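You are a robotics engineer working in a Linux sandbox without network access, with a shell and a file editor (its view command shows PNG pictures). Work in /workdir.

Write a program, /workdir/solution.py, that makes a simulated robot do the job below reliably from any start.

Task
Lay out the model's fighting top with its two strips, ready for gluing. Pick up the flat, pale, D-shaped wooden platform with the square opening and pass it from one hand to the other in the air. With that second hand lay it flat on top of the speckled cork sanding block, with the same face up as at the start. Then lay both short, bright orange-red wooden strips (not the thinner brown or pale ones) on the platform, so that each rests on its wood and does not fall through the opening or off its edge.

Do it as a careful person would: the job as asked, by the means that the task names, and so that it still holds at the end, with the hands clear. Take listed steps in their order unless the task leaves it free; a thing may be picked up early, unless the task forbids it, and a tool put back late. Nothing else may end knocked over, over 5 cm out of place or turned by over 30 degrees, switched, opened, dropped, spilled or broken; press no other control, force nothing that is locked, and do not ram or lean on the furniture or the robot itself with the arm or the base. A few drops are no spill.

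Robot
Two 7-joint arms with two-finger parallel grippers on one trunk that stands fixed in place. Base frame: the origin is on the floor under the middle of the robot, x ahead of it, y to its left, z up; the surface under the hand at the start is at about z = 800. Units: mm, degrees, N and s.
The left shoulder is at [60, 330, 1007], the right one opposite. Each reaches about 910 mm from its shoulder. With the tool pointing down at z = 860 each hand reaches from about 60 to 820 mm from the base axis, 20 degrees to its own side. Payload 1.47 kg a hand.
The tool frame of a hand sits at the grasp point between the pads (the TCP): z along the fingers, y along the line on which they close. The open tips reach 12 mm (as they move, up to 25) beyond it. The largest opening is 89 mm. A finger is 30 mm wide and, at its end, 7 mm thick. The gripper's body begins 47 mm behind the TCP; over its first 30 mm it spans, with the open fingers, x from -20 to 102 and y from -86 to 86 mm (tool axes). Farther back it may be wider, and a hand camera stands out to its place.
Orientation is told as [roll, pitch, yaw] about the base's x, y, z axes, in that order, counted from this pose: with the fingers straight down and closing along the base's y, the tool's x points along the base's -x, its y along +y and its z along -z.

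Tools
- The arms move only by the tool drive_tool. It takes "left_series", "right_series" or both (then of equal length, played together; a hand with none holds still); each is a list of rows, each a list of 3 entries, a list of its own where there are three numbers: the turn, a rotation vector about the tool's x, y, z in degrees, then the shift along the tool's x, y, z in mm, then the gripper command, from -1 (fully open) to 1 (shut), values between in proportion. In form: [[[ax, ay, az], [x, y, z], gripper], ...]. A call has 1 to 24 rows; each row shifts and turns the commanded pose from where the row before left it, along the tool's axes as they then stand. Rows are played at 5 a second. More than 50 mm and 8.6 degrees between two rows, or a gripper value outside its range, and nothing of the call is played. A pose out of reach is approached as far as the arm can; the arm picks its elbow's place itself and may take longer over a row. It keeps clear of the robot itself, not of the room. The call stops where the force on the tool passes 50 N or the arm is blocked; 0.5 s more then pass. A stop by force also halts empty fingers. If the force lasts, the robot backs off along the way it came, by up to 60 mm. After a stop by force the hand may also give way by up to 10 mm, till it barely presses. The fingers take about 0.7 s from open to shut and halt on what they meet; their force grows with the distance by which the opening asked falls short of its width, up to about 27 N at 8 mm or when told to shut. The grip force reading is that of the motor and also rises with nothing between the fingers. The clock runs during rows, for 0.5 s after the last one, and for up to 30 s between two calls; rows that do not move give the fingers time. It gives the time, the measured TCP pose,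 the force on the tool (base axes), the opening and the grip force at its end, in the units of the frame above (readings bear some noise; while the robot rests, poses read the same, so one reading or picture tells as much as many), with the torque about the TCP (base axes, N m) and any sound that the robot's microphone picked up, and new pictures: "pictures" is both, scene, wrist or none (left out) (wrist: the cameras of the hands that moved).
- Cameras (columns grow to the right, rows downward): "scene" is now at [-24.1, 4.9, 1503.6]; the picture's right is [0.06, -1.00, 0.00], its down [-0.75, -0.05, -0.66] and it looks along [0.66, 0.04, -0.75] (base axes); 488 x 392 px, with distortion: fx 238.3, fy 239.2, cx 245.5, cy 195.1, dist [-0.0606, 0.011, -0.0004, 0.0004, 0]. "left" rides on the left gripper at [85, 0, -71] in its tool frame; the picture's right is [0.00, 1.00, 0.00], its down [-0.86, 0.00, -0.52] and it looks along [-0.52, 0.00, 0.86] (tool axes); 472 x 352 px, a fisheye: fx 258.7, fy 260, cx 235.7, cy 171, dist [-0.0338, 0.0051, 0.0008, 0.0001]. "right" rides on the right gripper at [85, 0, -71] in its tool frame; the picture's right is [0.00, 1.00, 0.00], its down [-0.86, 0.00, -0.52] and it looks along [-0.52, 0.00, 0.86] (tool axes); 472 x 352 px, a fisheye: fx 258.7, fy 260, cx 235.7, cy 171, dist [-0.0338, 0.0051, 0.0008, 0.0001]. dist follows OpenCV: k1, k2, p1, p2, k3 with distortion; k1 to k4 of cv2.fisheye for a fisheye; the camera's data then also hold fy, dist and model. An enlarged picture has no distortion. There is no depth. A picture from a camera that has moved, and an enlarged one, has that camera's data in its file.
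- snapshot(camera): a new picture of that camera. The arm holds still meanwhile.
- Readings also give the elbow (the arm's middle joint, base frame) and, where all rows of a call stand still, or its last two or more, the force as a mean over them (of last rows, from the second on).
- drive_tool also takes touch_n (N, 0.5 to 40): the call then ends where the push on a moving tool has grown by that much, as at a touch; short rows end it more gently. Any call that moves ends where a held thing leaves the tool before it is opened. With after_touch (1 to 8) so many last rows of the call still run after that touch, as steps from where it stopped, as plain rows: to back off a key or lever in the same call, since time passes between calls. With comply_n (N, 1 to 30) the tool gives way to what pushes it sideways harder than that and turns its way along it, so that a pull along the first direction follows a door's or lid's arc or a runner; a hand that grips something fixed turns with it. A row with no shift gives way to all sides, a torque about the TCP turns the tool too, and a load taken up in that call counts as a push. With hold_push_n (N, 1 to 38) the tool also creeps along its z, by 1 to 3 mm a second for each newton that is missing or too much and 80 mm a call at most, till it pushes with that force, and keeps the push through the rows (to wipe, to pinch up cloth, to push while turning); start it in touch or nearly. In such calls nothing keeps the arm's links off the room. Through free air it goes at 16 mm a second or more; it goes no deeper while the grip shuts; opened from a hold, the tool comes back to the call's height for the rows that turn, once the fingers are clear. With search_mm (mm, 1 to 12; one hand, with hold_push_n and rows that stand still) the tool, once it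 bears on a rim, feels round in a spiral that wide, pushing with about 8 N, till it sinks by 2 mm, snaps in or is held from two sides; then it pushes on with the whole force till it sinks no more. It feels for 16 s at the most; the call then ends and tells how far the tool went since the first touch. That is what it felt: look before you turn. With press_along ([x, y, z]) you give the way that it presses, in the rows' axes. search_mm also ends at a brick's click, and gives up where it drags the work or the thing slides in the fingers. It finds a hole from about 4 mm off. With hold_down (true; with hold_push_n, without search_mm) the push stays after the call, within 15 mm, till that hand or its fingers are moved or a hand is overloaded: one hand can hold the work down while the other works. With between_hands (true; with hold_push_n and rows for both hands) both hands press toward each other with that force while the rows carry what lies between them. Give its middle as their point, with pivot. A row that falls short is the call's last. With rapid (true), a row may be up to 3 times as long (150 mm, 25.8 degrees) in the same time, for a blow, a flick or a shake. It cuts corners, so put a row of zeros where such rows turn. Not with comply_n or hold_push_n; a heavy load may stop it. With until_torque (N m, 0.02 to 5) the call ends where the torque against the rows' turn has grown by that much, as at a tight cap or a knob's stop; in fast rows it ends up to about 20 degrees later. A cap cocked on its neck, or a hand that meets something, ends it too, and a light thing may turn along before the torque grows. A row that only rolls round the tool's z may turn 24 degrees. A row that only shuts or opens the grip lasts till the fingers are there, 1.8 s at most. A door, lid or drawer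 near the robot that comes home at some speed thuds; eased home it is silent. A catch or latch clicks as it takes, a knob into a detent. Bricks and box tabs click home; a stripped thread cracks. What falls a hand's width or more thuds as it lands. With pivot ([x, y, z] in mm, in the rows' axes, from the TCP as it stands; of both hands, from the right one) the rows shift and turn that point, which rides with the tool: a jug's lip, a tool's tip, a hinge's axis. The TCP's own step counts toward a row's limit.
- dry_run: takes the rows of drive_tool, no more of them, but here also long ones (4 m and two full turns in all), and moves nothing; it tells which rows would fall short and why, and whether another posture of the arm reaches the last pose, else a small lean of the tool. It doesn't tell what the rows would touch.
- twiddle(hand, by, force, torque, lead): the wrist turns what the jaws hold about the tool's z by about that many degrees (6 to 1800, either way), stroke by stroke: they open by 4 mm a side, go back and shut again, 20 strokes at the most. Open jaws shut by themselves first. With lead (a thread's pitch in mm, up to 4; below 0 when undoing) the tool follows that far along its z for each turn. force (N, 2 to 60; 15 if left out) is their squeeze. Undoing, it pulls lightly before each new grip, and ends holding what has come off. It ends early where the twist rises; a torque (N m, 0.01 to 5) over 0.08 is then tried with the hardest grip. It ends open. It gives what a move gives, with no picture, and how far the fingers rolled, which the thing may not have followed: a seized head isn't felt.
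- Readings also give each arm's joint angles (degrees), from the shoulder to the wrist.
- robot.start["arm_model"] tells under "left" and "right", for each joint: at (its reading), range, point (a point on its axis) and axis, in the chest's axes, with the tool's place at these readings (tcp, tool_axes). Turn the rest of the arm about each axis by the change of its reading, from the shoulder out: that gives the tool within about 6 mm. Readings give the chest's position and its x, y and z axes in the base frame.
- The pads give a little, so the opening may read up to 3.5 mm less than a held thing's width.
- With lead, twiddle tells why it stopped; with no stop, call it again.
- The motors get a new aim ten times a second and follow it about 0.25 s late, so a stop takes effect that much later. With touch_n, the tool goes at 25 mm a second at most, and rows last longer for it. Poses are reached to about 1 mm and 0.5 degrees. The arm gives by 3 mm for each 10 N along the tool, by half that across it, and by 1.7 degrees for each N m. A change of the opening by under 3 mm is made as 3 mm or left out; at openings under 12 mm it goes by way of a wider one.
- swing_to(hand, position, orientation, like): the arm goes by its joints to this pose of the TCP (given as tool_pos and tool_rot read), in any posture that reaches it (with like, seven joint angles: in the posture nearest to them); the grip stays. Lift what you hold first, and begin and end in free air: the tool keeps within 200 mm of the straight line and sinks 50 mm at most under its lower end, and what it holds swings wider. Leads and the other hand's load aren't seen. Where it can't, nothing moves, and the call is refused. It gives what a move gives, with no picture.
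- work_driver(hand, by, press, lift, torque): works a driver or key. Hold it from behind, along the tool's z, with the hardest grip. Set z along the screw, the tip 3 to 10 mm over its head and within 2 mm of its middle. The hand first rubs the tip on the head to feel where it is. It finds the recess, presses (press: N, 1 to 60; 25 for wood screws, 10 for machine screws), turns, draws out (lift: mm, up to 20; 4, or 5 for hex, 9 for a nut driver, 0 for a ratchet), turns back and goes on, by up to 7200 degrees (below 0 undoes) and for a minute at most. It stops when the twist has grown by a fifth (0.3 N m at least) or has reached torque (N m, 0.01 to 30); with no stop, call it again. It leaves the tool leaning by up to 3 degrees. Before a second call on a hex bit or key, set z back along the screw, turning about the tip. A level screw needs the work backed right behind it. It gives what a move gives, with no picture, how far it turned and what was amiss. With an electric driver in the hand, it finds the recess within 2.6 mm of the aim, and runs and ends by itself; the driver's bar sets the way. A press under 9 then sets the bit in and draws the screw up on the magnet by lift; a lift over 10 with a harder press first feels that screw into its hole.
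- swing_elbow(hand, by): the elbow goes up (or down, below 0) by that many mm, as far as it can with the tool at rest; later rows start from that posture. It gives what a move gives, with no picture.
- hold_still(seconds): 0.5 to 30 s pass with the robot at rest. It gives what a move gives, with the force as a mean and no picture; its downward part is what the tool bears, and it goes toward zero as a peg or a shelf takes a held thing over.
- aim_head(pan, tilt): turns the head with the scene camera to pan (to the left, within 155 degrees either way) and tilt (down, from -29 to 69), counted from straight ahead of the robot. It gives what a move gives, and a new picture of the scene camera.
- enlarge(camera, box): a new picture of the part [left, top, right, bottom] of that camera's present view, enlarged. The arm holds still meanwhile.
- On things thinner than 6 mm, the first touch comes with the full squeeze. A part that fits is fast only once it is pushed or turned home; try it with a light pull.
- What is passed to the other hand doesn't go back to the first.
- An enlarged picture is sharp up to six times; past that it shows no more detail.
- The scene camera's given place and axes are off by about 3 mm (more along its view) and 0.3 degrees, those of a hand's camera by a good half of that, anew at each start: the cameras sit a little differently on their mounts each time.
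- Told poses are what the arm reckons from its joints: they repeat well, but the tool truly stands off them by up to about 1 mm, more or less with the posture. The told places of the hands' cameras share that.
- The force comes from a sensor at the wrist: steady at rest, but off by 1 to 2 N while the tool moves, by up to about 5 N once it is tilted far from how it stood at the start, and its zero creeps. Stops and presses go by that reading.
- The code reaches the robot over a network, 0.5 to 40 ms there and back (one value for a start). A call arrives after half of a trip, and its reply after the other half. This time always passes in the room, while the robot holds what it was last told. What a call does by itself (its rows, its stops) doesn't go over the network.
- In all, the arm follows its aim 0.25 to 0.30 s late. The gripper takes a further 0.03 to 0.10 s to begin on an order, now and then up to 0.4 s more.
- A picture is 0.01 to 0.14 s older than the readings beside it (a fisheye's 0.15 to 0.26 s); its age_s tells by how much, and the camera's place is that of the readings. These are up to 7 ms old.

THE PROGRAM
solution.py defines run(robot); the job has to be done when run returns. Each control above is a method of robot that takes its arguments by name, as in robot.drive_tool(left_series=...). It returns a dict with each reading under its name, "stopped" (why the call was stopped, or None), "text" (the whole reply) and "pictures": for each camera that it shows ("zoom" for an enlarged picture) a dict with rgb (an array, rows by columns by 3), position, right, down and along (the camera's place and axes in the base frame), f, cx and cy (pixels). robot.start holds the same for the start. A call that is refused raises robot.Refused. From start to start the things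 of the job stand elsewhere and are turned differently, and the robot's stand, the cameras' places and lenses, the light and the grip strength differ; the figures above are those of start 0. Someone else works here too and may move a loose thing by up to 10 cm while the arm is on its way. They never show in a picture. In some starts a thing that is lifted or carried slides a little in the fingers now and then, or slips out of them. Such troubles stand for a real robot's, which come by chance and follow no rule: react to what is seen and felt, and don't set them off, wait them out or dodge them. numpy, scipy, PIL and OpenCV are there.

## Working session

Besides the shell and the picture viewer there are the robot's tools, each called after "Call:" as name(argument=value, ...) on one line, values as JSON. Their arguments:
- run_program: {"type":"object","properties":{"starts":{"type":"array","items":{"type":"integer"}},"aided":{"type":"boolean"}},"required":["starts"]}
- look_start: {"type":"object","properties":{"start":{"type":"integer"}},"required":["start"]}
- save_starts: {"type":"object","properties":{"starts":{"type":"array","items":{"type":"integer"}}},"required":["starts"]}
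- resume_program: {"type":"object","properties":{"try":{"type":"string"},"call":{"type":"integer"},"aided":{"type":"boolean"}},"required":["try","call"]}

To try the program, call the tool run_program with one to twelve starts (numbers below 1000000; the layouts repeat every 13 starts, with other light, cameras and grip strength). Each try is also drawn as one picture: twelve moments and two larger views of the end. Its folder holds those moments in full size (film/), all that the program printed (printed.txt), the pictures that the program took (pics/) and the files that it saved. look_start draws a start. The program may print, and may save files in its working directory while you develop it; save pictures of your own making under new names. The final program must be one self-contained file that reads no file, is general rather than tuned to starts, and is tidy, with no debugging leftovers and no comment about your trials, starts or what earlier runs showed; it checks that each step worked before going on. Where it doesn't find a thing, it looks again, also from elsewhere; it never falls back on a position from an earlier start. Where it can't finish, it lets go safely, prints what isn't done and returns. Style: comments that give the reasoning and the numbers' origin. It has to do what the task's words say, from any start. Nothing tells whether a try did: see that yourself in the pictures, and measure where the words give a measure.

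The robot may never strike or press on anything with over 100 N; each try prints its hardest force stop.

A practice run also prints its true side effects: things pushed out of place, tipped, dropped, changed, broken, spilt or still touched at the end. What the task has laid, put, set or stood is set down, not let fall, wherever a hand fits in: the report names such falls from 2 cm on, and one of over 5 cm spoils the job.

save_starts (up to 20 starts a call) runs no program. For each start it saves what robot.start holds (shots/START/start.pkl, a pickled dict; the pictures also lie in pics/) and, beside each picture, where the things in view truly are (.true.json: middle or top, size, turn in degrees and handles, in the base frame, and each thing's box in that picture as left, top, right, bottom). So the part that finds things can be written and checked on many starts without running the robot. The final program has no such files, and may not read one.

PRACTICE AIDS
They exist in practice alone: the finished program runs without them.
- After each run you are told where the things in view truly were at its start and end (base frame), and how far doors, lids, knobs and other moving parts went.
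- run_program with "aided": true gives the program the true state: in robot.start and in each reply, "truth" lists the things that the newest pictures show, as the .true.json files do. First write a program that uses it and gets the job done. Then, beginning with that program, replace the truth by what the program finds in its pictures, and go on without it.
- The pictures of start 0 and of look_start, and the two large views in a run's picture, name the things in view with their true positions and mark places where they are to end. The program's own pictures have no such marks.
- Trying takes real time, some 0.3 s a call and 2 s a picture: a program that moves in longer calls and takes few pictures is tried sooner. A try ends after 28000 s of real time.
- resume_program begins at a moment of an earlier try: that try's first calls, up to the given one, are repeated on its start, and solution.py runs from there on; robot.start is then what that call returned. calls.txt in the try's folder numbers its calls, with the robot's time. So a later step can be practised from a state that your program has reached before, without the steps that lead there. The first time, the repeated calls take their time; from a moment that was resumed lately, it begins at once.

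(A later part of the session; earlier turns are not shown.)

```bash
cd /workdir; cat dev/src/c_vision.py dev/src/c_eyes.py
```

```text
# ---------------------------------------------------------------------------- seeing

def trace(half, spacing):
    """Points round an outline that is symmetric about its u axis, given as its half with
    v >= 0, anticlockwise. Rows of u, v and the outward normal."""
    outline = np.array(half + [(u, -v) for u, v in reversed(half) if v], float)
    rows = []
    for a, b in zip(outline, np.roll(outline, -1, axis=0)):
        length = np.linalg.norm(b - a)
        normal = np.array([b[1] - a[1], a[0] - b[0]]) / length
        for along in np.arange(spacing / 2, length, spacing):
            rows.append([*(a + (b - a) * along / length), *normal])
    return np.array(rows)


def pattern(edges, inside=()):
    """What a thing should look like: rows of u, v, three weights for the Matcher's three
    layers, and how much lower an edge shows where it faces the camera. A full match is 1."""
    count = sum(len(points) for points, _ in edges)
    share = 0.5 if inside else 1.0
    rows = [[u, v, share * nu / count, share * nv / count, 0, wall]
            for points, wall in edges for u, v, nu, nv in points]
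    return np.array(rows + [[u, v, 0, 0, share / len(inside), 0] for u, v in inside])


# The platform's pale deck inside its darker rim, and its square opening with the notch, as
# measured in enlarged pictures. The rim stands 1 mm above the deck. The block's wall has the
# tint of its top, so its near edge shows at its foot.
DECK = [(25.9, 34.4), (-6, 34.4), (-13, 33.1), (-17.3, 31), (-19.7, 28.4), (-22.8, 24),
        (-24.8, 13.7), (-25.9, 0)]
OPENING = [(14.1, 15.6), (-14.3, 15.6), (-14.3, 3.75), (-18.3, 3.75)]
PATTERN = {
    "platform": pattern([(trace(DECK, 1.5), -1), (trace(OPENING, 1.5) * [1, 1, -1, -1], 0)]),
    "block": pattern([(trace([(55, 31), (-55, 31)], 2), SIZE["block"][2])],
                     [(u, v) for u in range(-48, 49, 6) for v in range(-24, 25, 6)]),
}


def blur(image, sigma):
    return cv2.GaussianBlur(image, (0, 0), sigma)


def shrink(mask, cells):
    return cv2.erode(mask, np.ones((2 * round(cells) + 1,) * 2))


def lookup(image, pixels):
    """Interpolated values at an array (rows by columns by 2) of pixel places; 0 outside."""
    return cv2.remap(image, pixels.astype(np.float32), None, cv2.INTER_LINEAR)


def best_fit(score, spread):
    """The parameters near zero that maximise `score`, by a cross-entropy search: matches of
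    edges are too bumpy for a gradient."""
    dice = np.random.default_rng(0)
    best, spread = np.zeros(len(spread)), np.array(spread, float)
    for _ in range(20):
        samples = best + spread * dice.standard_normal((300, len(best)))
        elite = samples[np.argsort(-score(samples))[:24]]
        best, spread = elite.mean(axis=0), 0.4 * spread + 0.7 * elite.std(axis=0)
    return best


class View:
    """A picture with its camera's place and lens."""

    def __init__(self, picture):
        self.lens = picture
        self.rgb = np.asarray(picture["rgb"], np.float32)
        self.eye = np.array(picture["position"], float)
        self.axes = np.column_stack([picture[name] for name in ("right", "down", "along")])
        self.size = np.array(self.rgb.shape[1::-1])

    def project(self, points):
        """OpenCV's lens models, without the tangential terms, which are under a pixel."""
        x, y, z = np.moveaxis((points - self.eye) @ self.axes, -1, 0)
        lens, radius = self.lens, np.hypot(x, y) + 1e-9
        slope = radius / np.maximum(z, 1e-3)
        if lens.get("model") == "fisheye":
            slope = np.arctan2(radius, z)
            slope = slope * np.polyval([*lens["dist"][::-1], 1], slope ** 2)
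        elif "dist" in lens:
            k1, k2, _, _, k3 = lens["dist"]
            slope = slope * np.polyval([k3, k2, k1, 1], np.minimum(slope, 2) ** 2)
        return np.stack([lens["cx"] + lens["f"] * slope * x / radius,
                         lens["cy"] + lens.get("fy", lens["f"]) * slope * y / radius], axis=-1)

    def along_ray(self, points, z):
        """Where the lines of sight through these points reach the height z."""
        return self.eye + (points - self.eye) * (z - self.eye[2]) / (points[..., 2:] - self.eye[2])

    def shows(self, points):
        pixels = self.project(points)
        return ((pixels > 2) & (pixels < self.size - 3)).all(axis=-1)


class Plan:
    """A view redrawn as a map of the level plane through `centre`, at `mm` per cell, where
    flat things have their true shape and size. Colours are kept as the logarithms of red
    and blue over green, which shadows and the lamp's brightness leave alone."""

    def __init__(self, view, centre, radius, mm):
        self.view, self.centre, self.mm = view, centre, mm
        self.middle = round(radius / mm)
        steps = np.arange(-self.middle, self.middle + 1) * mm
        x, y = np.meshgrid(steps, steps)
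        points = centre + np.stack([x, y, 0 * x], axis=-1)
        self.shown = view.shows(points).astype(np.float32)
        colours = blur(lookup(view.rgb, view.project(points)), 0.8)
        red, green, blue = np.moveaxis(np.log(colours + 4), -1, 0)  # 4 drowns the grain of black.
        self.red, self.blue, self.light = red - green, blue - green, green

    def place(self, column, row):
        return self.centre + (np.array([column, row, self.middle]) - self.middle) * self.mm

    def cells(self, points):
        flat = self.view.along_ray(points, self.centre[2]) - self.centre
        return flat[..., :2] / self.mm + self.middle

    def hide(self, points):
        """Mark what lies behind a solid with these corners as not shown."""
        cv2.fillConvexPoly(self.shown, cv2.convexHull(self.cells(points).round().astype(np.int32)), 0)

    def speckle(self):
        """From 0 to 1, how much each cell looks like cork. Wood grain and edges vary in one
        direction only, by under 0.6 % a mm in the other; cork varies by three times that in
        all. The mat's grid does too, but it is green."""
        dy, dx = np.gradient(blur(self.light, 0.5 / self.mm), self.mm)
        xx, yy, xy = (blur(product, 2 / self.mm) for product in (dx * dx, dy * dy, dx * dy))
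        least = np.sqrt(np.maximum((xx + yy) / 2 - np.hypot((xx - yy) / 2, xy), 0))
        return np.clip((least - 0.006) / 0.012, 0, 1) * (blur(self.red, 2 / self.mm) > 0.12)

    def strips(self):
        """Bright orange-red patches of a strip's size. Strips measure 0.67 to 0.83 in red and
        under -0.3 in blue; brown and pale wood is less red, and red paint is over 1."""
        lit = (self.red + self.light > math.log(45)) & (self.shown > 0)  # Darker, tints are noise.
        count, labels, stats, _ = cv2.connectedComponentsWithStats(np.uint8((self.red > 0.52) & lit))
        strips = []
        for label in range(1, count):
            if stats[label, cv2.CC_STAT_AREA] * self.mm ** 2 < 100:  # A strip's top has 270 mm2.
                continue
            rows, columns = np.nonzero(labels == label)
            spreads, axes = np.linalg.eigh(np.cov(columns, rows))
            width, length = np.sqrt(12 * np.maximum(spreads, 0)) * self.mm  # As for a rectangle.
            orange = (0.58 < np.percentile(self.red[rows, columns], 70) < 1
                      and np.median(self.blue[rows, columns]) < -0.2)
            # 54 by 5 mm, give or take the blur and the side wall that may show.
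            if orange and 46 < length < 62 and 2.5 < width < 10:
                strips.append(Thing("strip", self.place(columns.mean(), rows.mean()),
                                    bearing(axes[:, 1]), 1.0))
        return strips

    def bare_bench(self):
        """Cells of plain bench: reddish, with no edge stronger than its grain, and nearly as
        bright as the brightest such wood, which the floor beneath it is not."""
        tints = np.dstack([self.red, self.blue, 0.35 * self.light])
        contrast = cv2.morphologyEx(tints, cv2.MORPH_GRADIENT, np.ones((5, 5))).max(axis=2)
        wood = (self.red > 0.1) & (contrast < 0.15) & (self.shown > 0)
        return wood & (self.light > np.percentile(self.light * wood, 95) - 0.5)


class Matcher:
    """Matches the pattern of the platform or the block against three layers of a plan: the
    way in which a tint falls off, along x and along y, and the cork's speckle."""

    def __init__(self, kind, plan, least_shown):
        self.kind, self.plan, self.pattern = kind, plan, PATTERN[kind]
        self.least_shown = least_shown  # With less of the pattern in view, the score sinks.
        # `step` is the change of tint at a faint edge. Stronger ones count little more, so
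        # that shape decides and not contrast.
        if kind == "platform":  # The deck is less yellow than any wood round it, and not green.
            tint, sigma, step = plan.blue + np.minimum(plan.red, 0), max(1.0, 0.4 / plan.mm), 0.04
            fill = 0 * tint
        else:  # Cork is yellower than the bench, once its speckles are blurred away.
            tint, sigma, step = -plan.blue, 1.5 / plan.mm, 0.05
            fill = 2 * plan.speckle() - 1
        slope = -np.dstack(np.gradient(blur(tint, sigma))[::-1]) * math.sqrt(2 * math.pi) * sigma / step
        slope /= np.sqrt(1 + (slope ** 2).sum(axis=2, keepdims=True))
        slope *= (cv2.dilate(plan.red, np.ones((5, 5))) > 0)[..., None]  # Not the mat's own lines.
        self.shown = shrink(plan.shown, 1.5 * sigma + 1)
        self.layers = (np.dstack([slope, fill]) * self.shown[..., None]).astype(np.float32)

    def search(self, count=2):
        """The best rough matches in the whole plan. Steps of 5 degrees miss no edge by more
        than 3 mm."""
        half = math.ceil(np.hypot(*self.pattern[:, :2].T).max() / self.plan.mm) + 1
        layers = cv2.copyMakeBorder(self.layers, half, half, half, half, cv2.BORDER_CONSTANT)
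        best = np.full(self.shown.shape, -1, np.float32)
        yaws = np.zeros_like(best)
        for yaw in range(0, PERIOD[self.kind], 5):
            turn = np.array([[cos(yaw), sin(yaw)], [-sin(yaw), cos(yaw)]])
            columns, rows = np.round(self.pattern[:, :2] @ turn / self.plan.mm + half).astype(int).T
            stencil = np.zeros((2 * half + 1, 2 * half + 1, 3), np.float32)
            np.add.at(stencil, (rows, columns),
                      np.column_stack([self.pattern[:, 2:4] @ turn, self.pattern[:, 4]]))
            score = cv2.matchTemplate(layers, stencil, cv2.TM_CCORR)
            yaws[score > best] = yaw
            best = np.maximum(best, score)
        things = []
        for _ in range(count):
            column, row = cv2.minMaxLoc(best)[3]
            things.append(Thing(self.kind, self.plan.place(column, row), float(yaws[row, column])))
            cv2.circle(best, (column, row), half // 2, -1, -1)
        return things

    def support(self, points, axes):
        """For poses (n by 3, n by 3 by 3): how well they fit, and the share that is in view."""
        flat = axes[:, :, :2].transpose(0, 2, 1)
        places = points[:, None] + self.pattern[:, :2] @ flat
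        weights = self.pattern[:, 2:4] @ flat
        facing = ((self.plan.view.eye - places) * weights).sum(axis=2) > 0
        cells = self.plan.cells(places - (facing * self.pattern[:, 5])[..., None] * axes[:, None, :, 2])
        weights[..., 2] = self.pattern[:, 4]
        return ((lookup(self.layers, cells) * weights).sum(axis=(1, 2)),
                lookup(self.shown, cells) @ np.linalg.norm(self.pattern[:, 2:5], axis=1))

    def fit(self, thing, spread, yaw=0.0, pivot=None):
        """The thing at its best fit, and its pitch there. `spread` tells how far to seek along
        and about axes that head toward `yaw` and pass through `pivot`."""
        frame = Thing(self.kind, thing.point if pivot is None else pivot, yaw)

        def poses(changes):
            turns = Rotation.from_rotvec(changes[:, 3:] @ frame.axes.T, degrees=True).as_matrix()
            pivots = frame.point + changes[:, :3] @ frame.axes.T
            return pivots + turns @ (thing.point - frame.point), turns @ thing.axes

        change = best_fit(lambda changes: self.support(*poses(changes))[0], spread)
        points, axes = poses(change[None])
        (hits,), (shown,) = self.support(points, axes)
        # One picture tells the height poorly: keep the known one, along the line of sight.
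        pivot = frame.point + frame.axes @ change[:3]
        point = points[0] - pivot + self.plan.view.along_ray(pivot, frame.point[2])
        score = float(hits / max(shown, self.least_shown))
        return Thing(self.kind, point, thing.yaw + change[5], score), change[4]


class Eyes:
    """Finds the things of the job and remembers where those lie that no hand holds."""

    # Half the side of a patch that is searched in one enlarged picture, and the patches'
    # spacing. They overlap by more than the block's diagonal.
    TILE, SPACING = 230.0, 320.0
    ASTRAY = 35.0  # The head errs by up to 20 mm; a thing that is further off than this was moved.
    RADIUS = {"platform": 80.0, "block": 105.0, "strip": 65.0}  # About half a diagonal plus ASTRAY.
    # Tops' heights: the thin things may lie on the bench or on the mat, so take the mean.
    TOP = {"platform": BENCH + 4.5, "block": BENCH + 30, "strip": BENCH + 4.5}
    # The platform scores 0.65 to 0.9 and the block 0.7 to 0.9; tools and sawdust stay under
    # 0.6. Where a thing is expected, less will do.
    LIKELY = 0.5
    SURE = {"platform": 0.6, "block": 0.7, "strip": 0.0}

    def __init__(self, rig, arms):
        self.rig, self.arms = rig, arms
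        self.pan, self.tilt = rig.now["head pan, tilt"]
        self.known = []
        # Where a search begins: at first in the middle of the head's view.
        self.hint = at_height(650 * heading(self.pan), BENCH)
        self.bench = None  # A Plan of the whole bench, with no arm in the way.

    def all(self, kind):
        return [thing for thing in self.known if thing.kind == kind]

    def missing(self, kind):
        held = sum(arm.hold is not None and arm.hold.kind == kind for arm in self.arms)
        return len(self.all(kind)) + held < COUNT[kind]

    def forget(self, thing):
        """A thing has moved; whatever lay on or under it, within half the block's length,
        may have moved too."""
        self.known = [other for other in self.known if apart(other.point, thing.point) > 60]
        self.hint = at_height(thing.point, BENCH)

    def snapshot(self, camera):
        return View(self.rig.call("snapshot", camera=camera)["pictures"][camera])

    def enlarge(self, camera, whole, point, radius):
        """The part of the view round a point; no less than a twelfth of it, as that is
        already twice the enlargement which shows more."""
        ring = whole.project(point + radius * np.array([heading(a) for a in range(0, 360, 30)]))
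        low = np.clip(np.minimum(ring.min(axis=0), ring.mean(axis=0) - whole.size / 24), 0, whole.size)
        high = np.clip(np.maximum(ring.max(axis=0), ring.mean(axis=0) + whole.size / 24), 0, whole.size)
        if (high - low).min() < 20 or (high - low > 0.8 * whole.size).any():
            return whole  # The point is barely in view, or there is nothing to gain.
        box = [int(edge) for edge in (*low, *high)]
        return View(self.rig.call("enlarge", camera=camera, box=box)["pictures"]["zoom"])

    def plan(self, camera, view, centre, radius, mm):
        plan = Plan(view, centre, radius, mm)
        for arm in self.arms:
            if arm.side == camera:
                for part in arm.parts():
                    plan.hide(part)
        return plan

    def sightings(self, camera, view, kind, centre, radius, least_shown=0.33):
        """Whatever looks like a thing of this kind with its top at the height of `centre`.
        Fingers and their load may hide two thirds of it."""
        # About one cell for each pixel of an enlarged picture; cork needs no finer than 1 mm.
        plan = self.plan(camera, view, centre, radius, max(radius / 190, 1.0 if kind == "block" else 0))
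        loads = [arm.load() for arm in self.arms if arm.hold and arm.side == camera]
        for thing in loads + self.all({"block": "platform", "platform": "strip"}.get(kind)):
            plan.hide(thing.hull(1.5))
        if kind == "strip":
            return plan.strips()
        # The fit takes up the rough match's steps; for the platform also 2 % in scale, from
        # the camera's place, and for the block the wall that the rough match leaves out.
        height = view.eye[2] - centre[2]
        spread = [1.5, 1.5, 0.02 * height, 0, 0, 3] if kind == "platform" else [6, 6, 0, 0, 0, 4]
        matcher = Matcher(kind, plan, least_shown)
        return [matcher.fit(guess, spread)[0] for guess in matcher.search()]

    def confirm(self, camera, view, thing, **options):
        """The thing as a close view shows it, or None if it isn't there. Of several matches
        the one wins that has shifted and turned least; 20 mm or 90 degrees cost 0.1."""
        best, seen = self.LIKELY, None
        for other in self.sightings(camera, view, thing.kind, thing.point, self.RADIUS[thing.kind], **options):
            turn = wrap(other.yaw - thing.yaw, PERIOD[thing.kind])
            distance = apart(other.point, thing.point)
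            merit = other.score - distance / 200 - abs(turn) / 900
            if distance < self.ASTRAY and merit > best:
                best, seen = merit, replace(other, yaw=thing.yaw + turn)
        return seen

    def measure(self, arm, thing, *beside):
        """Look at a known thing, and those beside it, with the camera of a hand that is near."""
        view = self.enlarge(arm.side, self.snapshot(arm.side), thing.point, self.RADIUS[thing.kind])
        seen = [self.confirm(arm.side, view, each) for each in (thing, *beside)]
        self.known = [each for each in self.known if each not in (thing, *beside)]
        for each, found in zip((thing, *beside), seen):
            if not found:
                self.forget(each)
                raise Trouble(f"the {each.kind} isn't where it was")
        self.known += seen
        if abs(seen[0].yaw - thing.yaw) > 15:  # Too much for the way that the hand has planned.
            raise Trouble(f"the {thing.kind} has turned")
        return seen[0]

    def measure_hold(self, arm):
        """The grip on the platform as it is now: it may have slid along the pads or tipped
        between them."""
        grip, stance, load = arm.hold, arm.stance(), arm.load()
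        view = self.enlarge(arm.side, self.snapshot(arm.side), load.point, 55)
        pivot = at_height(stance.point + stance.axes @ toe(grip.width), load.point[2])
        matcher = Matcher("platform", self.plan(arm.side, view, load.point, 60, 0.5), 0.33)
        # A fit that may tip always matches a little better, so it has to win clearly.
        fits = [matcher.fit(load, [4, 1.5, 2, 0, tip, 0], stance.yaw, pivot) for tip in (0, 8, 20)]
        seen, pitch = max(fits, key=lambda fit: fit[0].score - 0.05 * (fit[1] != 0))
        if seen.score < self.SURE["platform"]:
            raise Trouble(f"the platform sits askew in the {arm.side} hand")
        offset = (seen.point - stance.point) @ stance.axes * [1, 0, 1]  # The pads centre it.
        return replace(grip, offset=offset, lean=stance.lean + pitch)

    def cork_shows(self, arm):
        """Whether cork shows all over the held platform's opening, 6 mm in from its edges."""
        load = arm.load()
        plan = Plan(self.enlarge(arm.side, self.snapshot(arm.side), load.point, 40), load.point, 25, 0.5)
        places = load.point + corners((-8, 0, 8), (-9, 0, 9), (0,)) @ load.axes.T
        return lookup(plan.speckle().astype(np.float32), plan.cells(places)[None]).min() > 0.7

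    def lookouts(self):
        """The cameras to search with, each named once it stands in a new place: the head,
        then each free hand from two places over the bench and from its side, then the head
        turned either way."""
        yield "scene"
        for arm in sorted(self.arms, key=lambda arm: apart(arm.shoulder, self.hint)):
            for direction in () if arm.hold else (20, -20, arm.ASIDE):
                arm.park(direction)
                yield arm.side
        for turn in (40, -40):
            self.rig.call("aim_head", pan=self.pan + turn, tilt=self.tilt)
            yield "scene"

    def tiles(self, whole):
        """The middles of the patches that are in view, ahead and about in reach, the likeliest
        first."""
        steps = np.arange(-4, 5) * self.SPACING
        grid = self.hint + corners(steps, steps, (0,)) @ Thing("block", self.hint, self.pan).axes.T
        centres = [centre for centre in grid
                   if min(apart(centre, arm.shoulder) for arm in self.arms) < 1000
                   and centre @ heading(self.pan) > 100
                   and whole.shows(centre + corners((-80, 80), (-80, 80), (0,))).any()]
        return sorted(centres, key=lambda centre: apart(centre, self.hint))

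    def settled(self, thing, view):
        """A strip's sighting assumes the bench's height; its line of sight may end higher."""
        for base in self.all("platform") + self.all("block"):
            point = view.along_ray(thing.point, base.point[2] + THIN)
            if thing.kind == "strip" and base.margin(point) > 0:
                return replace(thing, point=point)
        return thing

    def search(self, enough):
        """Look for all that is missing till `enough()`. Returns whether that came true."""
        if abs(self.rig.now["head pan, tilt"][0] - self.pan) > 5:
            self.rig.call("aim_head", pan=self.pan, tilt=self.tilt)
        for count, camera in enumerate(self.lookouts()):
            whole, old = self.snapshot(camera), self.known[:]
            if count == 0 and not any(arm.hold for arm in self.arms):
                self.bench = Plan(whole, at_height(500 * heading(self.pan), BENCH), 600, 3)
            for centre in self.tiles(whole):
                # The nine nearest patches are searched for the other things too, while at it.
                near = apart(centre, self.hint) < 1.5 * self.SPACING
                if any(map(self.missing, COUNT)) and (near or not enough()):
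                    self.search_tile(camera, whole, centre)
            self.known = [thing if thing in old else self.settled(thing, whole) for thing in self.known]
            if enough():
                return True
        return False

    def search_tile(self, camera, whole, centre):
        view = self.enlarge(camera, whole, centre, self.TILE)
        for kind in filter(self.missing, COUNT):
            for guess in self.sightings(camera, view, kind, at_height(centre, self.TOP[kind]), self.TILE):
                # Within half a strip's length of a known strip, it is the same one.
                fresh = all(apart(whole.along_ray(guess.point, other.point[2]), other.point) > 25
                            for other in self.all(kind))
                if fresh and self.missing(kind) and guess.score > self.LIKELY + 0.05:
                    self.examine(camera, whole, guess)

    def examine(self, camera, whole, guess):
        """Take a guess for known if it bears a closer look."""
        close = self.enlarge(camera, whole, guess.point, self.RADIUS[guess.kind])
        heights, options = [self.TOP[guess.kind]], {}
        if guess.kind == "platform":
            heights.append(self.TOP["block"] + THIN)
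            options["least_shown"] = 0.7  # Any corner passes for a third of its outline.
        seen = [self.confirm(camera, close, replace(guess, point=close.along_ray(guess.point, z)), **options)
                for z in heights]
        best = max(filter(None, seen), key=lambda thing: thing.score, default=None)
        if best and best.score > self.SURE[guess.kind]:
            self.known.append(best)

    def free_spots(self):
        """Places on the bare bench, 30 mm apart, with room all round for the open hand's
        fingers (52 mm) and the head's error."""
        room = 75
        clearance = cv2.distanceTransform(np.uint8(self.bench.bare_bench()), cv2.DIST_L2, 5)
        rows, columns = np.nonzero(clearance[::10, ::10] * self.bench.mm > room)
        spots = [self.bench.place(10 * column, 10 * row) for row, column in zip(rows, columns)]
        return [spot for spot in spots if all(thing.margin(spot) < -room for thing in self.known)]
```

```bash
cd /workdir; cat dev/src/d_job.py
```

```text
# ---------------------------------------------------------------------------- grips

@dataclass(frozen=True, eq=False)
class Grip:
    """A way for a hand to hold a thing."""
    kind: str
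    purpose: str  # "pass", "carry" or "rake"
    turn: float  # The hand's yaw less the thing's.
    lean: float
    offset: np.ndarray  # The middle of the thing's top, in tool axes.
    width: float  # Of the thing, between the pads.
    opening: float  # On the way down: 5 mm or more to spare a side, for the camera's error.
    ask: float  # The opening that holds it: about 5 mm under its width gives over 20 N.
    cost: float = 0.0  # On the scale of Arm.strain.

    def stance(self, point, yaw):
        stance = Stance(point, yaw + self.turn, self.lean)
        return stance.shifted(-stance.axes @ self.offset)

    def fits(self, reading):
        return abs(reading - self.width) < 3  # The pads give by about that much.


def make_grip(kind, purpose, turn, lean, ahead, width, opening, ask, depth=0.0, cost=0.0):
    """The thing's middle lies `ahead` of the fingers' lowest corner, its underside `depth` above."""
    offset = toe(width) + [ahead, 0, THIN + depth] @ Stance(np.zeros(3), 0, lean).axes
    return Grip(kind, purpose, turn, lean, offset, width, opening, ask, cost)


def patch_middle(lean):
    """A leaning pad meets a 3 mm edge in a triangle; this far ahead of the lowest corner
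    lies its centroid, but never beyond the middle of the finger."""
    return min(15.0, (cos(lean) ** 2 - sin(lean) ** 2) / max(sin(lean) * cos(lean), 1e-3))


# The platform's sides are straight from u = -6 to 28. To pass it, the first hand takes one
# end of that stretch and leans away from the other as far as its body clears the bench.
PASSING_GRIPS = [make_grip("platform", "pass", 0, 58, 7.0, 73.7, 84, 69),
                 make_grip("platform", "pass", 180, 58, 23.5, 73.7, 84, 69, cost=0.5)]
# Otherwise it is held near its balance point, rather by the straight sides than by the round
# front. Leaning adds reach, but needs more room and leaves less of the pad on the edge.
CARRYING_GRIPS = (
    [make_grip("platform", "carry", turn, lean, patch_middle(lean) - 5 * cos(turn), 73.7, 84, 69, cost=lean / 30)
     for lean in (20, 32, 45, 55) for turn in (0, 180)]
    + [make_grip("platform", "carry", turn, lean, patch_middle(lean), 56.6, 66, 52, cost=1 + lean / 30)
       for lean in (20, 32, 45, 55) for turn in (90, -90)])
# The pads end 1.5 mm short of the rounded fingertips. Upright, they could ride up over a
# strip; a lean of 10 degrees brings their corners down.
STRIP_GRIPS = [make_grip("strip", "carry", turn, lean, patch_middle(lean), 5, 20, 0, cost=lean / 25)
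               for lean in (10, 20, 33, 46, 60) for turn in (0, 180)]
# A far strip that lies crosswise leaves the hand no way to lean toward it. The fingertips can
# still go down behind it and pull it nearer. That is the last resort, hence the cost.
RAKES = [make_grip("strip", "rake", turn + skew, lean, -14 - abs(skew) / 3, 16, 16, 16,
                   cost=7 + lean / 15 + abs(skew) / 15)
         for lean in (30, 45, 58) for turn in (90, -90) for skew in (-45, -22, 0, 22, 45)]


def taking_grip(given):
    """The second hand's grip: from the opposite end, on what is left of the straight sides,
    and 32.5 mm (a finger's width and a gap) from the first. In the air the pads can reach
    7 mm below the platform, which puts enough of them on its edge to keep it from tipping."""
    giver_ahead = (Stance(np.zeros(3), 0, given.lean).axes @ (given.offset - toe(given.width)))[0]
    least, most = (26.0, 30.0) if given.turn == 0 else (9.5, 15.0)
    ahead = max(least, 32.5 - giver_ahead)
    if ahead > most:
        raise Trouble("the first hand leaves no room on the platform")
    return make_grip("platform", "carry", 180 - given.turn, 60, ahead, 73.7, 85, 69, depth=7)


def cheapest(options, count):
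    """The best of some tuples that begin with their cost."""
    possible = (option for option in options if option[0] < math.inf)
    return sorted(possible, key=lambda option: option[0])[:count]


# ---------------------------------------------------------------------------- the job

class Job:
    HOVER = 55.0  # Over a grip: clear of the block, and the thing fills the hand's picture.
    PASS_HEIGHT = BENCH + 75  # Room for the hands' bodies, and no far fall.
    # The bands beside the opening run from v = 15.6 to the rim at 34.4; this is their middle,
    # drawn in a little for the round front.
    SEAT = 23.5
    # The hand's lowest points when it leans, in tool axes: finger links, body and wrist.
    UNDERSIDE = np.vstack([corners((-15,), (-50, 0, 50), (-30, -10)),
                           corners((-20,), (-86, 0, 86), (-47, -77)), corners((-45,), (0,), (-130, -170))])
    # A step takes under a minute and a smooth job four to six of them.
    MOST_STEPS, MOST_REPEATS = 30, 8

    def __init__(self, robot):
        self.rig = Rig(robot)
        self.arms = [Arm(self.rig, side) for side in ("left", "right")]
        self.eyes = Eyes(self.rig, self.arms)
        self.block = None  # The block, as a hand has measured it.
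        self.taker = None  # The second hand, once it has had the platform.
        self.passed = self.laid = False
        self.detours = 0  # How often the present thing has been put aside.
        self.due = "passing the platform, laying it and laying the strips"

    def other(self, arm):
        return self.arms[arm is self.arms[0]]

    def holder(self):
        return next((arm for arm in self.arms if arm.hold), None)

    def park_free_hands(self):
        for arm in self.arms:
            if not arm.hold:
                arm.park()

    def detour_cost(self, kind):
        """For putting a thing aside to take it anew: more than two stances near a limit, and
        more again each time, so that it can't go on for ever."""
        return {"platform": 12, "strip": 10}[kind] + 5 * self.detours

    def find(self, kind, wanted=lambda thing: True):
        """The topmost wanted thing of this kind; looks for one if none is known."""
        def found():
            return [thing for thing in self.eyes.all(kind) if wanted(thing)]

        if not found():
            self.park_free_hands()
            if self.holder():
                self.stand_aside(self.holder())
            if not self.eyes.search(found):
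                raise Unfinished(f"the {kind} is nowhere to be seen")
        return max(found(), key=lambda thing: thing.point[2])

    def approach(self, options):
        """Options are tuples of cost, arm, a stance to go to, stances that must be possible
        after it, and a label. Goes to the cheapest that has a way; returns its arm and label."""
        for _, arm, hover, then, label in cheapest(options, 12):
            self.park_free_hands()
            route = arm.route(hover, *then)
            if route:
                arm.travel(route)
                return arm, label
        raise Trouble("no hand finds a way")

    def size_up_block(self):
        """The head places things to 2 cm only, and a loaded hand sees little of what is under
        it, so a free hand takes a close look at the block."""
        if self.find("block") is not self.block:
            self.block, options = self.find("block"), []
            for arm in self.arms:
                yaw = bearing(self.block.point - arm.shoulder)
                # From 100 mm above, these leans and distances have it in mid-picture.
                for lean, ahead in () if arm.hold else ((30, 55), (55, 105)):
                    stance = Stance(self.block.point + 100 * UP - ahead * heading(yaw), yaw, lean)
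                    options.append((arm.strain(stance) + lean / 30, arm, stance, [], None))
            arm, _ = self.approach(options)
            self.block = self.eyes.measure(arm, self.block)
        return self.block

    def grip_cost(self, arm, grip, point, yaw):
        """For taking or setting down a thing there. Beside the block, the hand has to keep
        about a centimetre from it."""
        stance = grip.stance(point, yaw)
        half = grip.opening / 2 + 7  # A finger is 7 mm thick.
        tips = corners((-15, 15), (-half, half), (toe(grip.opening)[2],))
        hand = stance.point + np.vstack([tips, self.UNDERSIDE]) @ stance.axes.T
        crowded = (point[2] < self.block.point[2] - 10
                   and ((self.block.margin(hand) > -8) & (hand[:, 2] < self.block.point[2] + 10)).any())
        return grip.cost + arm.strain(stance) + 20 * crowded

    def reach_for(self, thing, choices):
        """Stand the open fingers round a thing, by the best of the choices of cost, arm and
        grip. Returns arm, grip and the thing as measured on the way."""
        options = []
        for cost, arm, grip in choices:
            stance = grip.stance(thing.point, thing.yaw)
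            cost += self.grip_cost(arm, grip, thing.point, thing.yaw)
            options.append((cost, arm, stance.shifted(UP * self.HOVER), [stance], grip))
        arm, grip = self.approach(options)
        arm.set_jaws(WIDE_OPEN)
        thing = self.eyes.measure(arm, thing)
        stance = grip.stance(thing.point, thing.yaw)
        arm.asked = grip.opening
        arm.follow([stance.shifted(UP * 30)], step=10)
        # The tips move out as they close, so open ones touch the bench that much later.
        closing = (toe(grip.width) - toe(grip.opening))[2] * cos(grip.lean)
        height = arm.lower(stance.shifted(-UP * closing))
        if height > 8:  # More than the mat and the thing itself would explain.
            arm.failed.append(stance)
            raise Trouble(f"something is in the way of the {arm.side} hand")
        # Pressed 0.8 mm into the touch, about 3 N, the tips stay down as they close.
        arm.follow([stance.shifted(UP * (max(height, -3.5) - 0.8))])
        return arm, grip, thing

    def take(self, arm, grip, thing):
        arm.set_jaws(grip.ask)
        if not grip.fits(arm.read("width")):
            arm.set_jaws(grip.opening)
            arm.failed.append(arm.stance())
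            raise Trouble(f"the {arm.side} hand missed the {thing.kind}")
        arm.hold = grip
        self.eyes.known.remove(thing)
        arm.rise(self.HOVER)

    def rake(self, arm, grip, strip):
        """Pull a strip toward the robot, just far enough for an upright hand to take it."""
        here = arm.stance()
        way = -heading(here.yaw)
        gap = (strip.point - here.point - here.axes @ toe(grip.width)) @ way - SIZE["strip"][1]
        for pull in range(50, 160, 10):
            raked = Thing("strip", strip.point + way * pull, here.yaw + 90)
            if min(arm.strain(plain.stance(raked.point, raked.yaw)) for plain in STRIP_GRIPS[:4]) < 2:
                break
        # With most of the press taken off, the tips just brush the mat.
        arm.follow([here.shifted(UP * 0.6 + way * (gap + pull))], step=4, touch_n=10)
        self.eyes.known[self.eyes.known.index(strip)] = raked  # Measured before it is taken.
        arm.follow([arm.stance().shifted(UP * self.HOVER - way * 25)], step=15)

    def set_down(self, arm, point, yaw, check=lambda: None):
        """Lower the held thing till it bears, and let go only if `check` raises no Trouble."""
        grip = arm.hold
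        stance = grip.stance(point, yaw)
        arm.follow([stance.shifted(UP * 25)], step=15)
        height = arm.lower(stance, margin=9)
        check()
        # No touch means no support. It may come early by the 7 mm that fingers reach below
        # their load, and by the errors.
        if not -7 < height < 12:
            raise Trouble(f"the {grip.kind} doesn't come to rest where it should")
        arm.rise(0.8)  # Takes the press off, so that the opening fingers drag nothing along.
        arm.hold = None
        self.eyes.known.append(Thing(grip.kind, point, yaw))
        arm.set_jaws(grip.width + 10)  # Wider, they could sweep a strip off the platform.
        arm.rise(self.HOVER)
        arm.set_jaws(WIDE_OPEN)

    def put_aside(self, arm, choices=None):
        """Set the held thing down on the bare bench, where one of the choices of cost, arm and
        grip takes it up most easily. That counts double; 10 cm or a quarter turn count 1."""
        grips = PASSING_GRIPS if arm.hold.kind == "platform" else STRIP_GRIPS
        choices = cheapest(choices or [(0, arm, grip) for grip in grips], 8)
        options, here = [], arm.stance()
        for spot in self.eyes.free_spots():
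            point = spot + UP * THIN
            for twist in range(-90, 91, 30):
                yaw = bearing(point - arm.shoulder) + twist - arm.hold.turn
                stance = arm.hold.stance(point, yaw)
                cost = (self.grip_cost(arm, arm.hold, point, yaw)
                        + apart(point, here.point) / 100 + abs(wrap(stance.yaw - here.yaw)) / 90)
                if cost < math.inf:
                    cost += 2 * min(more + self.grip_cost(next_arm, grip, point, yaw)
                                    for more, next_arm, grip in choices)
                    options.append((cost, arm, stance.shifted(UP * self.HOVER), [stance], (point, yaw)))
        self.set_down(arm, *self.approach(options)[1])
        self.detours += 1

    def stand_aside(self, arm):
        """Take a loaded hand about 35 degrees out of the head's line of sight, but keep it
        over the bench in case its load slips."""
        options = []
        for spot in self.eyes.free_spots():
            stance = Stance(at_height(spot, arm.TRAVEL), bearing(spot - arm.shoulder), arm.hold.lean)
            aside = arm.outward * (bearing(spot) - bearing(self.eyes.hint))
            options.append((arm.strain(stance) + abs(aside - 35) / 5, arm, stance, [], None))
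        self.approach(options)

    def layings(self, arm, grip, block):
        """Options for laying the platform on the block. Best is lengthwise: the platform is
        wider than the block, so the fingers pass down beside it. Otherwise they land on the
        cork first, and the platform goes 5 mm further to have its free end on it too."""
        for turn in range(0, 360, 45):
            yaw = block.yaw + turn
            straddles = (turn + grip.turn) % 180 == 0 and grip.width > SIZE["block"][1]
            point = block.point + UP * THIN + (0 if straddles else 5) * heading(yaw + grip.turn)
            stance = grip.stance(point, yaw)
            cost = arm.strain(stance) + (0 if straddles else 10 if turn % 90 else 8)
            yield cost, arm, stance.shifted(UP * 40), [stance], (point, yaw)

    def laying_cost(self, arm, block):
        """Of the best laying to which the parked arm would have a way as the second hand."""
        for cost, _, hover, then, _ in cheapest(self.layings(arm, taking_grip(PASSING_GRIPS[0]), block), 4):
            if arm.route(hover, *then):
                return cost
        return 100.0  # Dearer than any stance, but still worth trying if there is nothing else.

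    def fetch_platform(self, block):
        """Get the platform into a passing grip of the hand whose partner can lay it best. If
        no such grip reaches it, carry it to where one does. Returns that hand once it is so."""
        self.park_free_hands()
        lay = {arm: self.laying_cost(self.other(arm), block) for arm in self.arms if arm is not self.taker}
        passing = [(cost, arm, grip) for arm, cost in lay.items() for grip in PASSING_GRIPS]
        if not self.holder():
            detour = min(lay.values()) + self.detour_cost("platform")
            carrying = [(detour, arm, grip) for arm in self.arms for grip in CARRYING_GRIPS]
            self.take(*self.reach_for(self.find("platform"), passing + carrying))
        if self.holder().hold.purpose != "pass":
            self.put_aside(self.holder(), passing)
        return self.holder()

    def meetings(self, giver, taker, block):
        """Options for where the hands meet: over the bare bench, facing each other about
        across the robot, and near both platform and block."""
        grip, here = taking_grip(giver.hold), giver.load().point
        for spot in self.eyes.free_spots():
            point = at_height(spot, self.PASS_HEIGHT)
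            for across in range(-30, 31, 15):
                yaw = -90 * giver.outward + across - giver.hold.turn
                stance = giver.hold.stance(point, yaw)
                cost = (giver.strain(stance) + taker.strain(grip.stance(point, yaw))
                        + (apart(point, here) + apart(point, block.point)) / 150)
                yield cost, giver, stance, [], (point, yaw)

    def pass_platform(self):
        block = self.size_up_block()
        giver = self.fetch_platform(block)
        if not giver:
            return
        taker = self.other(giver)
        _, (point, yaw) = self.approach(self.meetings(giver, taker, block))
        # The taker waits 70 mm off, more than the platform's length, while the giver checks
        # how the platform sits and makes up for it.
        grip = taking_grip(giver.hold)
        taker.asked = grip.opening
        taker.travel(taker.route(grip.stance(point, yaw).behind(70), grip.stance(point, yaw)))
        giver.hold = self.eyes.measure_hold(giver)
        grip = taking_grip(giver.hold)
        giver.follow([giver.hold.stance(point, yaw)])
        stance = grip.stance(point, yaw)
        taker.follow([stance.behind(40)], step=20)
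        taker.follow([stance], step=5, touch_n=5)
        taker.set_jaws(grip.ask)
        if not grip.fits(taker.read("width")):
            taker.set_jaws(grip.opening)
            raise Trouble("the second hand missed the platform")
        taker.hold, giver.hold, self.taker = grip, None, taker
        giver.set_jaws(WIDE_OPEN)
        taker.check_hold()
        self.passed, self.detours = True, 0
        giver.follow([giver.stance().behind(70)], step=15)

    def lay_platform(self):
        """Only the second hand has the platform from the pass on, also after a slip."""
        def check_cork():
            if not self.eyes.cork_shows(arm):
                self.eyes.forget(block)
                raise Trouble("the block isn't under the platform")

        arm, block = self.taker, self.size_up_block()
        if not arm.hold:
            choices = [(min(way[0] for way in self.layings(arm, grip, block)), arm, grip)
                       for grip in CARRYING_GRIPS]
            self.take(*self.reach_for(self.find("platform"), choices))
        _, (point, yaw) = self.approach(self.layings(arm, arm.hold, block))
        arm.hold = self.eyes.measure_hold(arm)
        self.set_down(arm, point, yaw, check_cork)
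        self.laid, self.detours = True, 0
        self.eyes.measure(arm, self.find("platform"), block)
        self.block = self.find("block")

    def seat(self, platform, side):
        """Where a strip's top belongs; 1.5 mm toward the back, away from the round front."""
        return platform.point + platform.axes @ [1.5, side * self.SEAT, THIN]

    def seatings(self, arm, grip, platform, side):
        """Options for laying a strip on its seat: either end may point forward."""
        for turn in (0, 180):
            stance = grip.stance(self.seat(platform, side), platform.yaw + turn)
            yield arm.strain(stance), arm, stance.shifted(UP * 40), [stance], turn

    def side_of(self, strip, platform):
        """The side of the opening on which a strip lies securely, or 0: its middle is at
        least half its width inside the band, and it runs about along it."""
        u, v, _ = platform.local(strip.point)
        secure = abs(u) < 14 and 18 < abs(v) < 32 and abs(wrap(strip.yaw - platform.yaw, 180)) < 25
        return int(np.sign(v)) if secure else 0

    def strip_choices(self, strip, seating):
        """Choices for taking a strip. One that leads to no good seating costs a detour."""
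        best = min(choice[0] for choice in seating)
        choices = [(min(cost, best + self.detour_cost("strip")), arm, grip) for cost, arm, grip in seating]
        if strip.point @ heading(self.eyes.pan) < 650:  # An upright hand reaches well beyond.
            return choices
        choices += [(best, arm, rake) for arm in self.arms for rake in RAKES
                    if abs(arm.twist(rake.stance(strip.point, strip.yaw))) < 30]
        # This far back, a wrist that leans sideways would stand among the machines.
        return [(cost + (5 * sin(grip.lean) * sin(arm.twist(grip.stance(strip.point, strip.yaw)))) ** 2,
                 arm, grip) for cost, arm, grip in choices]

    def lay_strip(self, platform, side):
        def check_platform():
            # More than the hand's camera errs by, less than the band has to spare.
            if apart(self.eyes.measure(arm, platform).point, platform.point) > 5:
                raise Trouble("the platform has moved")

        seating = [(min(way[0] for way in self.seatings(arm, grip, platform, side)), arm, grip)
                   for arm in self.arms for grip in STRIP_GRIPS]
        if not self.holder():
            strip = self.find("strip", lambda strip: not self.side_of(strip, platform))
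            arm, grip, strip = self.reach_for(strip, self.strip_choices(strip, seating))
            if grip.purpose == "rake":
                self.rake(arm, grip, strip)
                return
            self.take(arm, grip, strip)
        arm = self.holder()
        options = list(self.seatings(arm, arm.hold, platform, side))
        if min(way[0] for way in options) > min(way[0] for way in seating) + self.detour_cost("strip"):
            self.put_aside(arm, seating)
            return
        _, turn = self.approach(options)
        platform = self.eyes.measure(arm, platform)
        self.set_down(arm, self.seat(platform, side), platform.yaw + turn, check_platform)
        self.detours = 0
        platform = self.find("platform")
        self.eyes.measure(arm, platform, *(strip for strip in self.eyes.all("strip")
                                           if platform.margin(strip.point) > 0))

    def step(self):
        """Do the next thing that is due, going by what was seen last. Returns False if nothing is."""
        if not self.passed:
            self.pass_platform()
            return True
        if self.laid:
            # With its middle 12 mm inside the block's edge it can't tip, even with the strips.
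            block, platform = self.find("block"), self.find("platform")
            self.laid = platform.point[2] > block.point[2] and block.margin(platform.point) > 12
        if not self.laid:
            self.due = "laying the platform and the strips"
            if self.holder() and self.holder().hold.kind == "strip":
                self.put_aside(self.holder())
            self.lay_platform()
            return True
        free = {1, -1} - {self.side_of(strip, platform) for strip in self.eyes.all("strip")}
        if free:
            self.due = f"laying {len(free)} of the strips"
            self.lay_strip(platform, max(free))
        return bool(free)

    def back_off(self):
        """Park the free hands and lift a loaded one clear."""
        for arm in self.arms:
            arm.check_hold()
        self.park_free_hands()
        for arm in self.arms:
            if not arm.hold:
                arm.set_jaws(WIDE_OPEN)
            elif arm.pose()[0][2] < arm.TRAVEL - 20:
                arm.rise(arm.TRAVEL - arm.pose()[0][2])

    def do(self):
        """Step on till nothing is due. After trouble the step is repeated; every second time
        with a fresh grip, every third time with everything sought anew."""
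        repeats = 0
        for _ in range(self.MOST_STEPS):
            try:
                if repeats:
                    self.back_off()
                    if repeats % 2 == 0 and self.holder():
                        self.put_aside(self.holder())
                        self.back_off()
                    if repeats % 3 == 0:
                        self.eyes.known = []
                if not self.step():
                    return
                repeats = 0
            except Trouble as trouble:
                print(f"Trying again: {trouble}.")
                repeats += 1
                if repeats > self.MOST_REPEATS:
                    break
        raise Unfinished("repeating it didn't help")

    def leave(self):
        """Set down whatever is still held and take both hands away."""
        for last_resort in (False, False, True, True):
            try:
                self.back_off()
                arm = self.holder()
                if arm and last_resort:  # No way to a free spot: straight down till it bears.
                    with suppress(Trouble):
                        arm.follow([replace(arm.stance(), point=at_height(arm.pose()[0], BENCH))],
                                   step=3, touch_n=3)
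                    arm.hold = None
                    arm.set_jaws(WIDE_OPEN)
                elif arm:
                    self.put_aside(arm)
                self.back_off()
                return
            except Trouble as trouble:
                print(f"While clearing the hands: {trouble}.")


def run(robot):
    job = Job(robot)
    try:
        job.do()
        print("Done: the platform lies on the block with both strips on it.")
    except Unfinished as reason:
        print(f"Not done: {job.due}; {reason}.")
    finally:
        job.leave()
```

```bash
cd /workdir; cat dev/src/z_debug.py dev/src/z_drop.py dev/src/z_ghost.py; cat dev/ed.py; ls runs | tail -5
```

```text
import builtins
_dbg=open('debug.txt','w',buffering=1)
def dprint(*a): builtins.print(*a,file=_dbg)
def print(*a): builtins.print(*a); dprint('PRINT',*a)
np.set_printoptions(precision=1,suppress=True,linewidth=200)
_call=Rig.call; _TAG=['']
def _logged(self,name,**k):
    r=_call(self,name,**k); self.n=getattr(self,'n',0)+1
    if name=='drive_tool':
        h='left' if 'left_series' in k else 'right'
        dprint(self.n,f"t{r['t']:.0f}",h[0],len(k[h+'_series']),'p',np.array(r[h+'_tool_pos']),'r',np.array(r[h+'_tool_rot']).round(),'q',np.array(r[h+'_joint angles']).astype(int),'ez',int(r[h+'_elbow'][2]),'w',r[h+'_width'],'F',np.array(r[h+'_contact_force']),('' if not r['stopped'] else 'TOUCH' if 'changed by' in r['stopped'] else r['stopped'][:110]))
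    elif name=='dry_run':
        if 'every row is in reach' not in r['text']: dprint(self.n,'DRY',r['text'][:170].replace('\n',' '))
    elif name in('snapshot','enlarge'): dprint(self.n,name,k)
    elif name=='swing_to':
        h=k['hand']; dprint(self.n,f"t{r['t']:.0f}",'SWING',h,'p',np.array(r[h+'_tool_pos']),'q',np.array(r[h+'_joint angles']).astype(int),'ez',int(r[h+'_elbow'][2]),r['stopped'])
    else: dprint(self.n,name,k,r['stopped'])
    if r.get('pictures') and 'truth' in r:
        import pickle
        with open('log.pkl','ab') as f: pickle.dump(dict(n=self.n,name=name,args=k,pic=list(r['pictures'].values())[0],truth=r['truth'],now={a:b for a,b in self.now.items() if a not in('pictures','truth','text','arm_model')},tag='/'.join(_TAG[1:]),hold={a.side:(a.hold.kind,a.hold.turn,a.hold.lean,a.hold.offset) for a in _ARMS if a.hold}),f)
    return r
Rig.call=_logged
def _trace(cls,name):
    f=getattr(cls,name)
    def g(self,*a,**k):
        dprint('>>',name,*[x.side if isinstance(x,Arm) else (x.kind,x.point,round(x.yaw,1)) if isinstance(x,Thing) else '' if callable(x) or isinstance(x,(list,View)) or hasattr(x,'__next__') else (x.purpose,x.turn,x.lean) if isinstance(x,Grip) else x for x in a])
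        _TAG.append(name)
        try: r=f(self,*a,**k)
        finally: _TAG.pop()
        if name in('approach','lower'): dprint('<<',name,r if name=='lower' else (r[0].side,(r[1].purpose,r[1].turn,r[1].lean) if isinstance(r[1],Grip) else r[1]))
        return r
    setattr(cls,name,g)
for _n in ('size_up_block','reach_for','take','rake','put_aside','stand_aside','pass_platform','fetch_platform','lay_platform','lay_strip','set_down','approach','back_off'): _trace(Job,_n)
for _n in ('measure','measure_hold','cork_shows','search','search_tile'): _trace(Eyes,_n)
_NAMES={'platform':'fighting top','block':'sanding block','strip':'notched trestletree'}
def _err(rig,t):
    T=[x for x in rig.now.get('truth',[]) if x['name']==_NAMES[t.kind]]
    if not T: return ''
    x=min(T,key=lambda x:apart(x['centre'],t.point)); d=t.point-np.array(x['centre'])-UP*x['size'][2]/2
    return f"err {d} {wrap(t.yaw-x['yaw'],PERIOD[t.kind]):.1f} tilt {x.get('tilt')}"
_sight=Eyes.sightings
def _sightings(self,camera,view,kind,centre,radius,**k):
    r=_sight(self,camera,view,kind,centre,radius,**k)
    for t in r:
        if t.score>0.5 or radius<200: dprint('   SIGHT',camera,kind,int(radius),t.point,f'{t.yaw:.1f} s{t.score:.2f}',_err(self.rig,t))
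    return r
Eyes.sightings=_sightings
_mh=Eyes.measure_hold
def _measure_hold(self,arm):
    dprint('   HOLD before',arm.hold.offset,round(arm.hold.lean,1),_err(self.rig,arm.load()))
    g=_mh(self,arm); old=arm.hold; arm.hold=g
    dprint('   HOLD after',g.offset,round(g.lean,1),_err(self.rig,arm.load())); arm.hold=old
    return g
Eyes.measure_hold=_measure_hold
_strips=Plan.strips
def _pstrips(self):
    r=_strips(self)
    for b in getattr(self,'blobs',[]):
        if b[1]>35 and b[2]<14: dprint('      blob',b[0],f'{b[1]:.1f} x {b[2]:.1f} red {b[3]:.2f} blue {b[4]:.2f}')
    return r
Plan.strips=_pstrips
_trace(Arm,'lower')
_ARMS=[]
_ai=Arm.__init__
def _arm_init(self,*a): _ai(self,*a); _ARMS.append(self)
Arm.__init__=_arm_init

_lc=Job.laying_cost
def _laying_cost(self,arm,block):
    r=_lc(self,arm,block); dprint('   laying_cost',arm.side,round(r,1)); return r
Job.laying_cost=_laying_cost
_lower=Arm.lower
def _lower2(self,goal,**k):
    def near(): 
        T=[x for x in self.rig.now.get('truth',[]) if x['name'] in _NAMES.values()]
        return [(x['name'][:4],np.array(x['centre']),x['yaw']) for x in T if apart(x['centre'],goal.point)<130]
    dprint('   TRUE before lower',near()); r=_lower(self,goal,**k); dprint('   TRUE after lower',near()); return r
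Arm.lower=_lower2

import os,random
_rnd=random.Random()
_PLAN={}; _call2=Rig.call
def _dropper(self,name,**k):
    if not _PLAN:
        _PLAN.update(pick=_rnd.choice([0,1,1]),strip=_rnd.choice([0,1]),seen={})
    if name=='drive_tool' and _TAG[-1] in('approach','take') :
        for a in _ARMS:
            key=a.side+'_series'
            if a.hold and key in k and len(k[key])>6 and _TAG[-1]=='approach' and _TAG[-2] in('pass_platform','lay_platform','lay_strip'):
                phase=_TAG[-2]; n=_PLAN['seen'][phase]=_PLAN['seen'].get(phase,-1)+1
                if (phase==('pass_platform','lay_platform')[_PLAN['pick']] and n==0) or (phase=='lay_strip' and n==_PLAN['strip']):
                    rows=[list(r) for r in k[key]]; j=_rnd.randrange(0,len(rows)-5)
                    for r in rows[j:j+3]: r[2]=1-2*(a.hold.width+9)/WIDE_OPEN
                    k=dict(k); k[key]=rows; print(f'INJECT drop in {phase} row {j}/{len(rows)}')
    return _call2(self,name,**k)
Rig.call=_dropper

_real_follow=Arm.follow
def _gfollow(self,stances,step=Arm.STEP,again=True,**o):
    if not stances: return
    stances=[s if s.point[2]>=BENCH+74 else replace(s,point=at_height(s.point,BENCH+74)) for s in stances]
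    here=self.stance()
    if len(stances)==1 and np.linalg.norm(stances[0].point-here.point)<3 and abs(wrap(stances[0].yaw-here.yaw))<2: return
    return _real_follow(self,stances,Arm.STEP,again,**({'touch_n':15} if o.get('touch_n')==15 else {}))
Arm.follow=_gfollow
Arm.lower=lambda self,goal,margin=6: 0.0
Arm.check_hold=lambda self: None
def _sj(self,o): self.asked=o
Arm.set_jaws=_sj
Arm.command=lambda self: 0.0
Grip.fits=lambda self,r: True
Eyes.measure=lambda self,arm,thing,*b: thing
Eyes.measure_hold=lambda self,arm: arm.hold
Eyes.cork_shows=lambda self,arm: True
_COUNTS={}
for _n in ('put_aside','rake'):
    def _mk(n,f):
        def g(self,*a): _COUNTS[n]=_COUNTS.get(n,0)+1; return f(self,*a)
        return g
    setattr(Job,_n,_mk(_n,getattr(Job,_n)))
class _Keep(Eyes):
    def __setattr__(self,k,v):
        if not(k=='known' and v==[]): object.__setattr__(self,k,v)
def run(robot):
    job=Job(robot); rig=job.rig; dprint('SEED',int(np.asarray(robot.start['pictures']['scene']['rgb']).sum())%100000)
    seed=int(np.asarray(robot.start['pictures']['scene']['rgb']).sum())%100000+SEED
    for a in job.arms: a.park()
    e=job.eyes; e.bench=Plan(e.snapshot('scene'),at_height(500*heading(e.pan),BENCH),600,3); e.__class__=_Keep
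    PX=[t for t in robot.start['truth'] if t['name']=='fighting top'][0]['centre'][0] if abs(e.pan)<20 else 781
    rot=45*round(e.pan/45); B=Thing('block',np.zeros(3),rot); res=[]
    for k in range(JOBS):
        r=np.random.default_rng([seed,k]); m=-1 if rot and r.random()<0.3 else 1; dx=(round((PX-781)/50)*50 if not rot else r.choice([-50,0,0]))
        def T(kind,x,y,z,yaw=None):
            p=np.array([r.uniform(*x)+dx,m*r.uniform(*y),z])
            if r.random()<0.1: p=p+r.uniform(40,100)*heading(r.uniform(0,360)); p[0]=np.clip(p[0],390+dx,925+dx); p[1]=max(p[1],-235) if m>0 else p[1]
            return Thing(kind,B.axes@p,rot+(r.uniform(0,360) if yaw is None else m*yaw))
        while True:
            K=[T('platform',(781,781),(97,147),804.5,-86) if r.random()<0.6 else T('platform',(660,800),(0,180),804.5),T('block',(430,570),(-170,110),830),T('strip',(400,600),(-60,410),804.5),T('strip',(700,925),(-230,-100),804.5)]
            if all(apart(a.point,b.point)>105 for a,b in itertools.combinations(K,2)) and all(min(apart(t.point,a.shoulder) for a in job.arms)<(872 if t.kind=='strip' else 830) for t in K): break
        e.known=K; job.taker=job.block=None; job.passed=job.laid=False; _COUNTS.clear(); t0=rig.now['t']; n0=rig.n
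        for a in job.arms: a.hold=None; a.failed=[]
        desc=' '.join(f"{t.kind[0]}({t.point[0]:.0f},{t.point[1]:.0f},{t.yaw%360:.0f})" for t in K)
        dprint('GHOST',k,desc); troubles=[]
        global print
        print=lambda s:(troubles.append(s),dprint('PRINT',s))
        try: job.do(); ok='ok'
        except Unfinished as u: ok='FAIL '+job.due
        dprint('RESULT',k,ok,desc,dict(_COUNTS),len(troubles),f"{rig.now['t']-t0:.0f}s",n0,set(t[14:60] for t in troubles)); res.append((ok[:2],len(troubles)))
        for a in job.arms: a.hold=None
        for a in job.arms:
            with suppress(Trouble): a.park()
    builtins.print(' '.join(f'{a}{b}' for a,b in res))
SEED=0; JOBS=16
def sub(f,a,b):
    p='/workdir/dev/src/'+f; s=open(p).read(); assert s.count(a)==1,(f,a,s.count(a)); open(p,'w').write(s.replace(a,b))
034_start77
034_start78
034_start79
034_start87
034_start90
```

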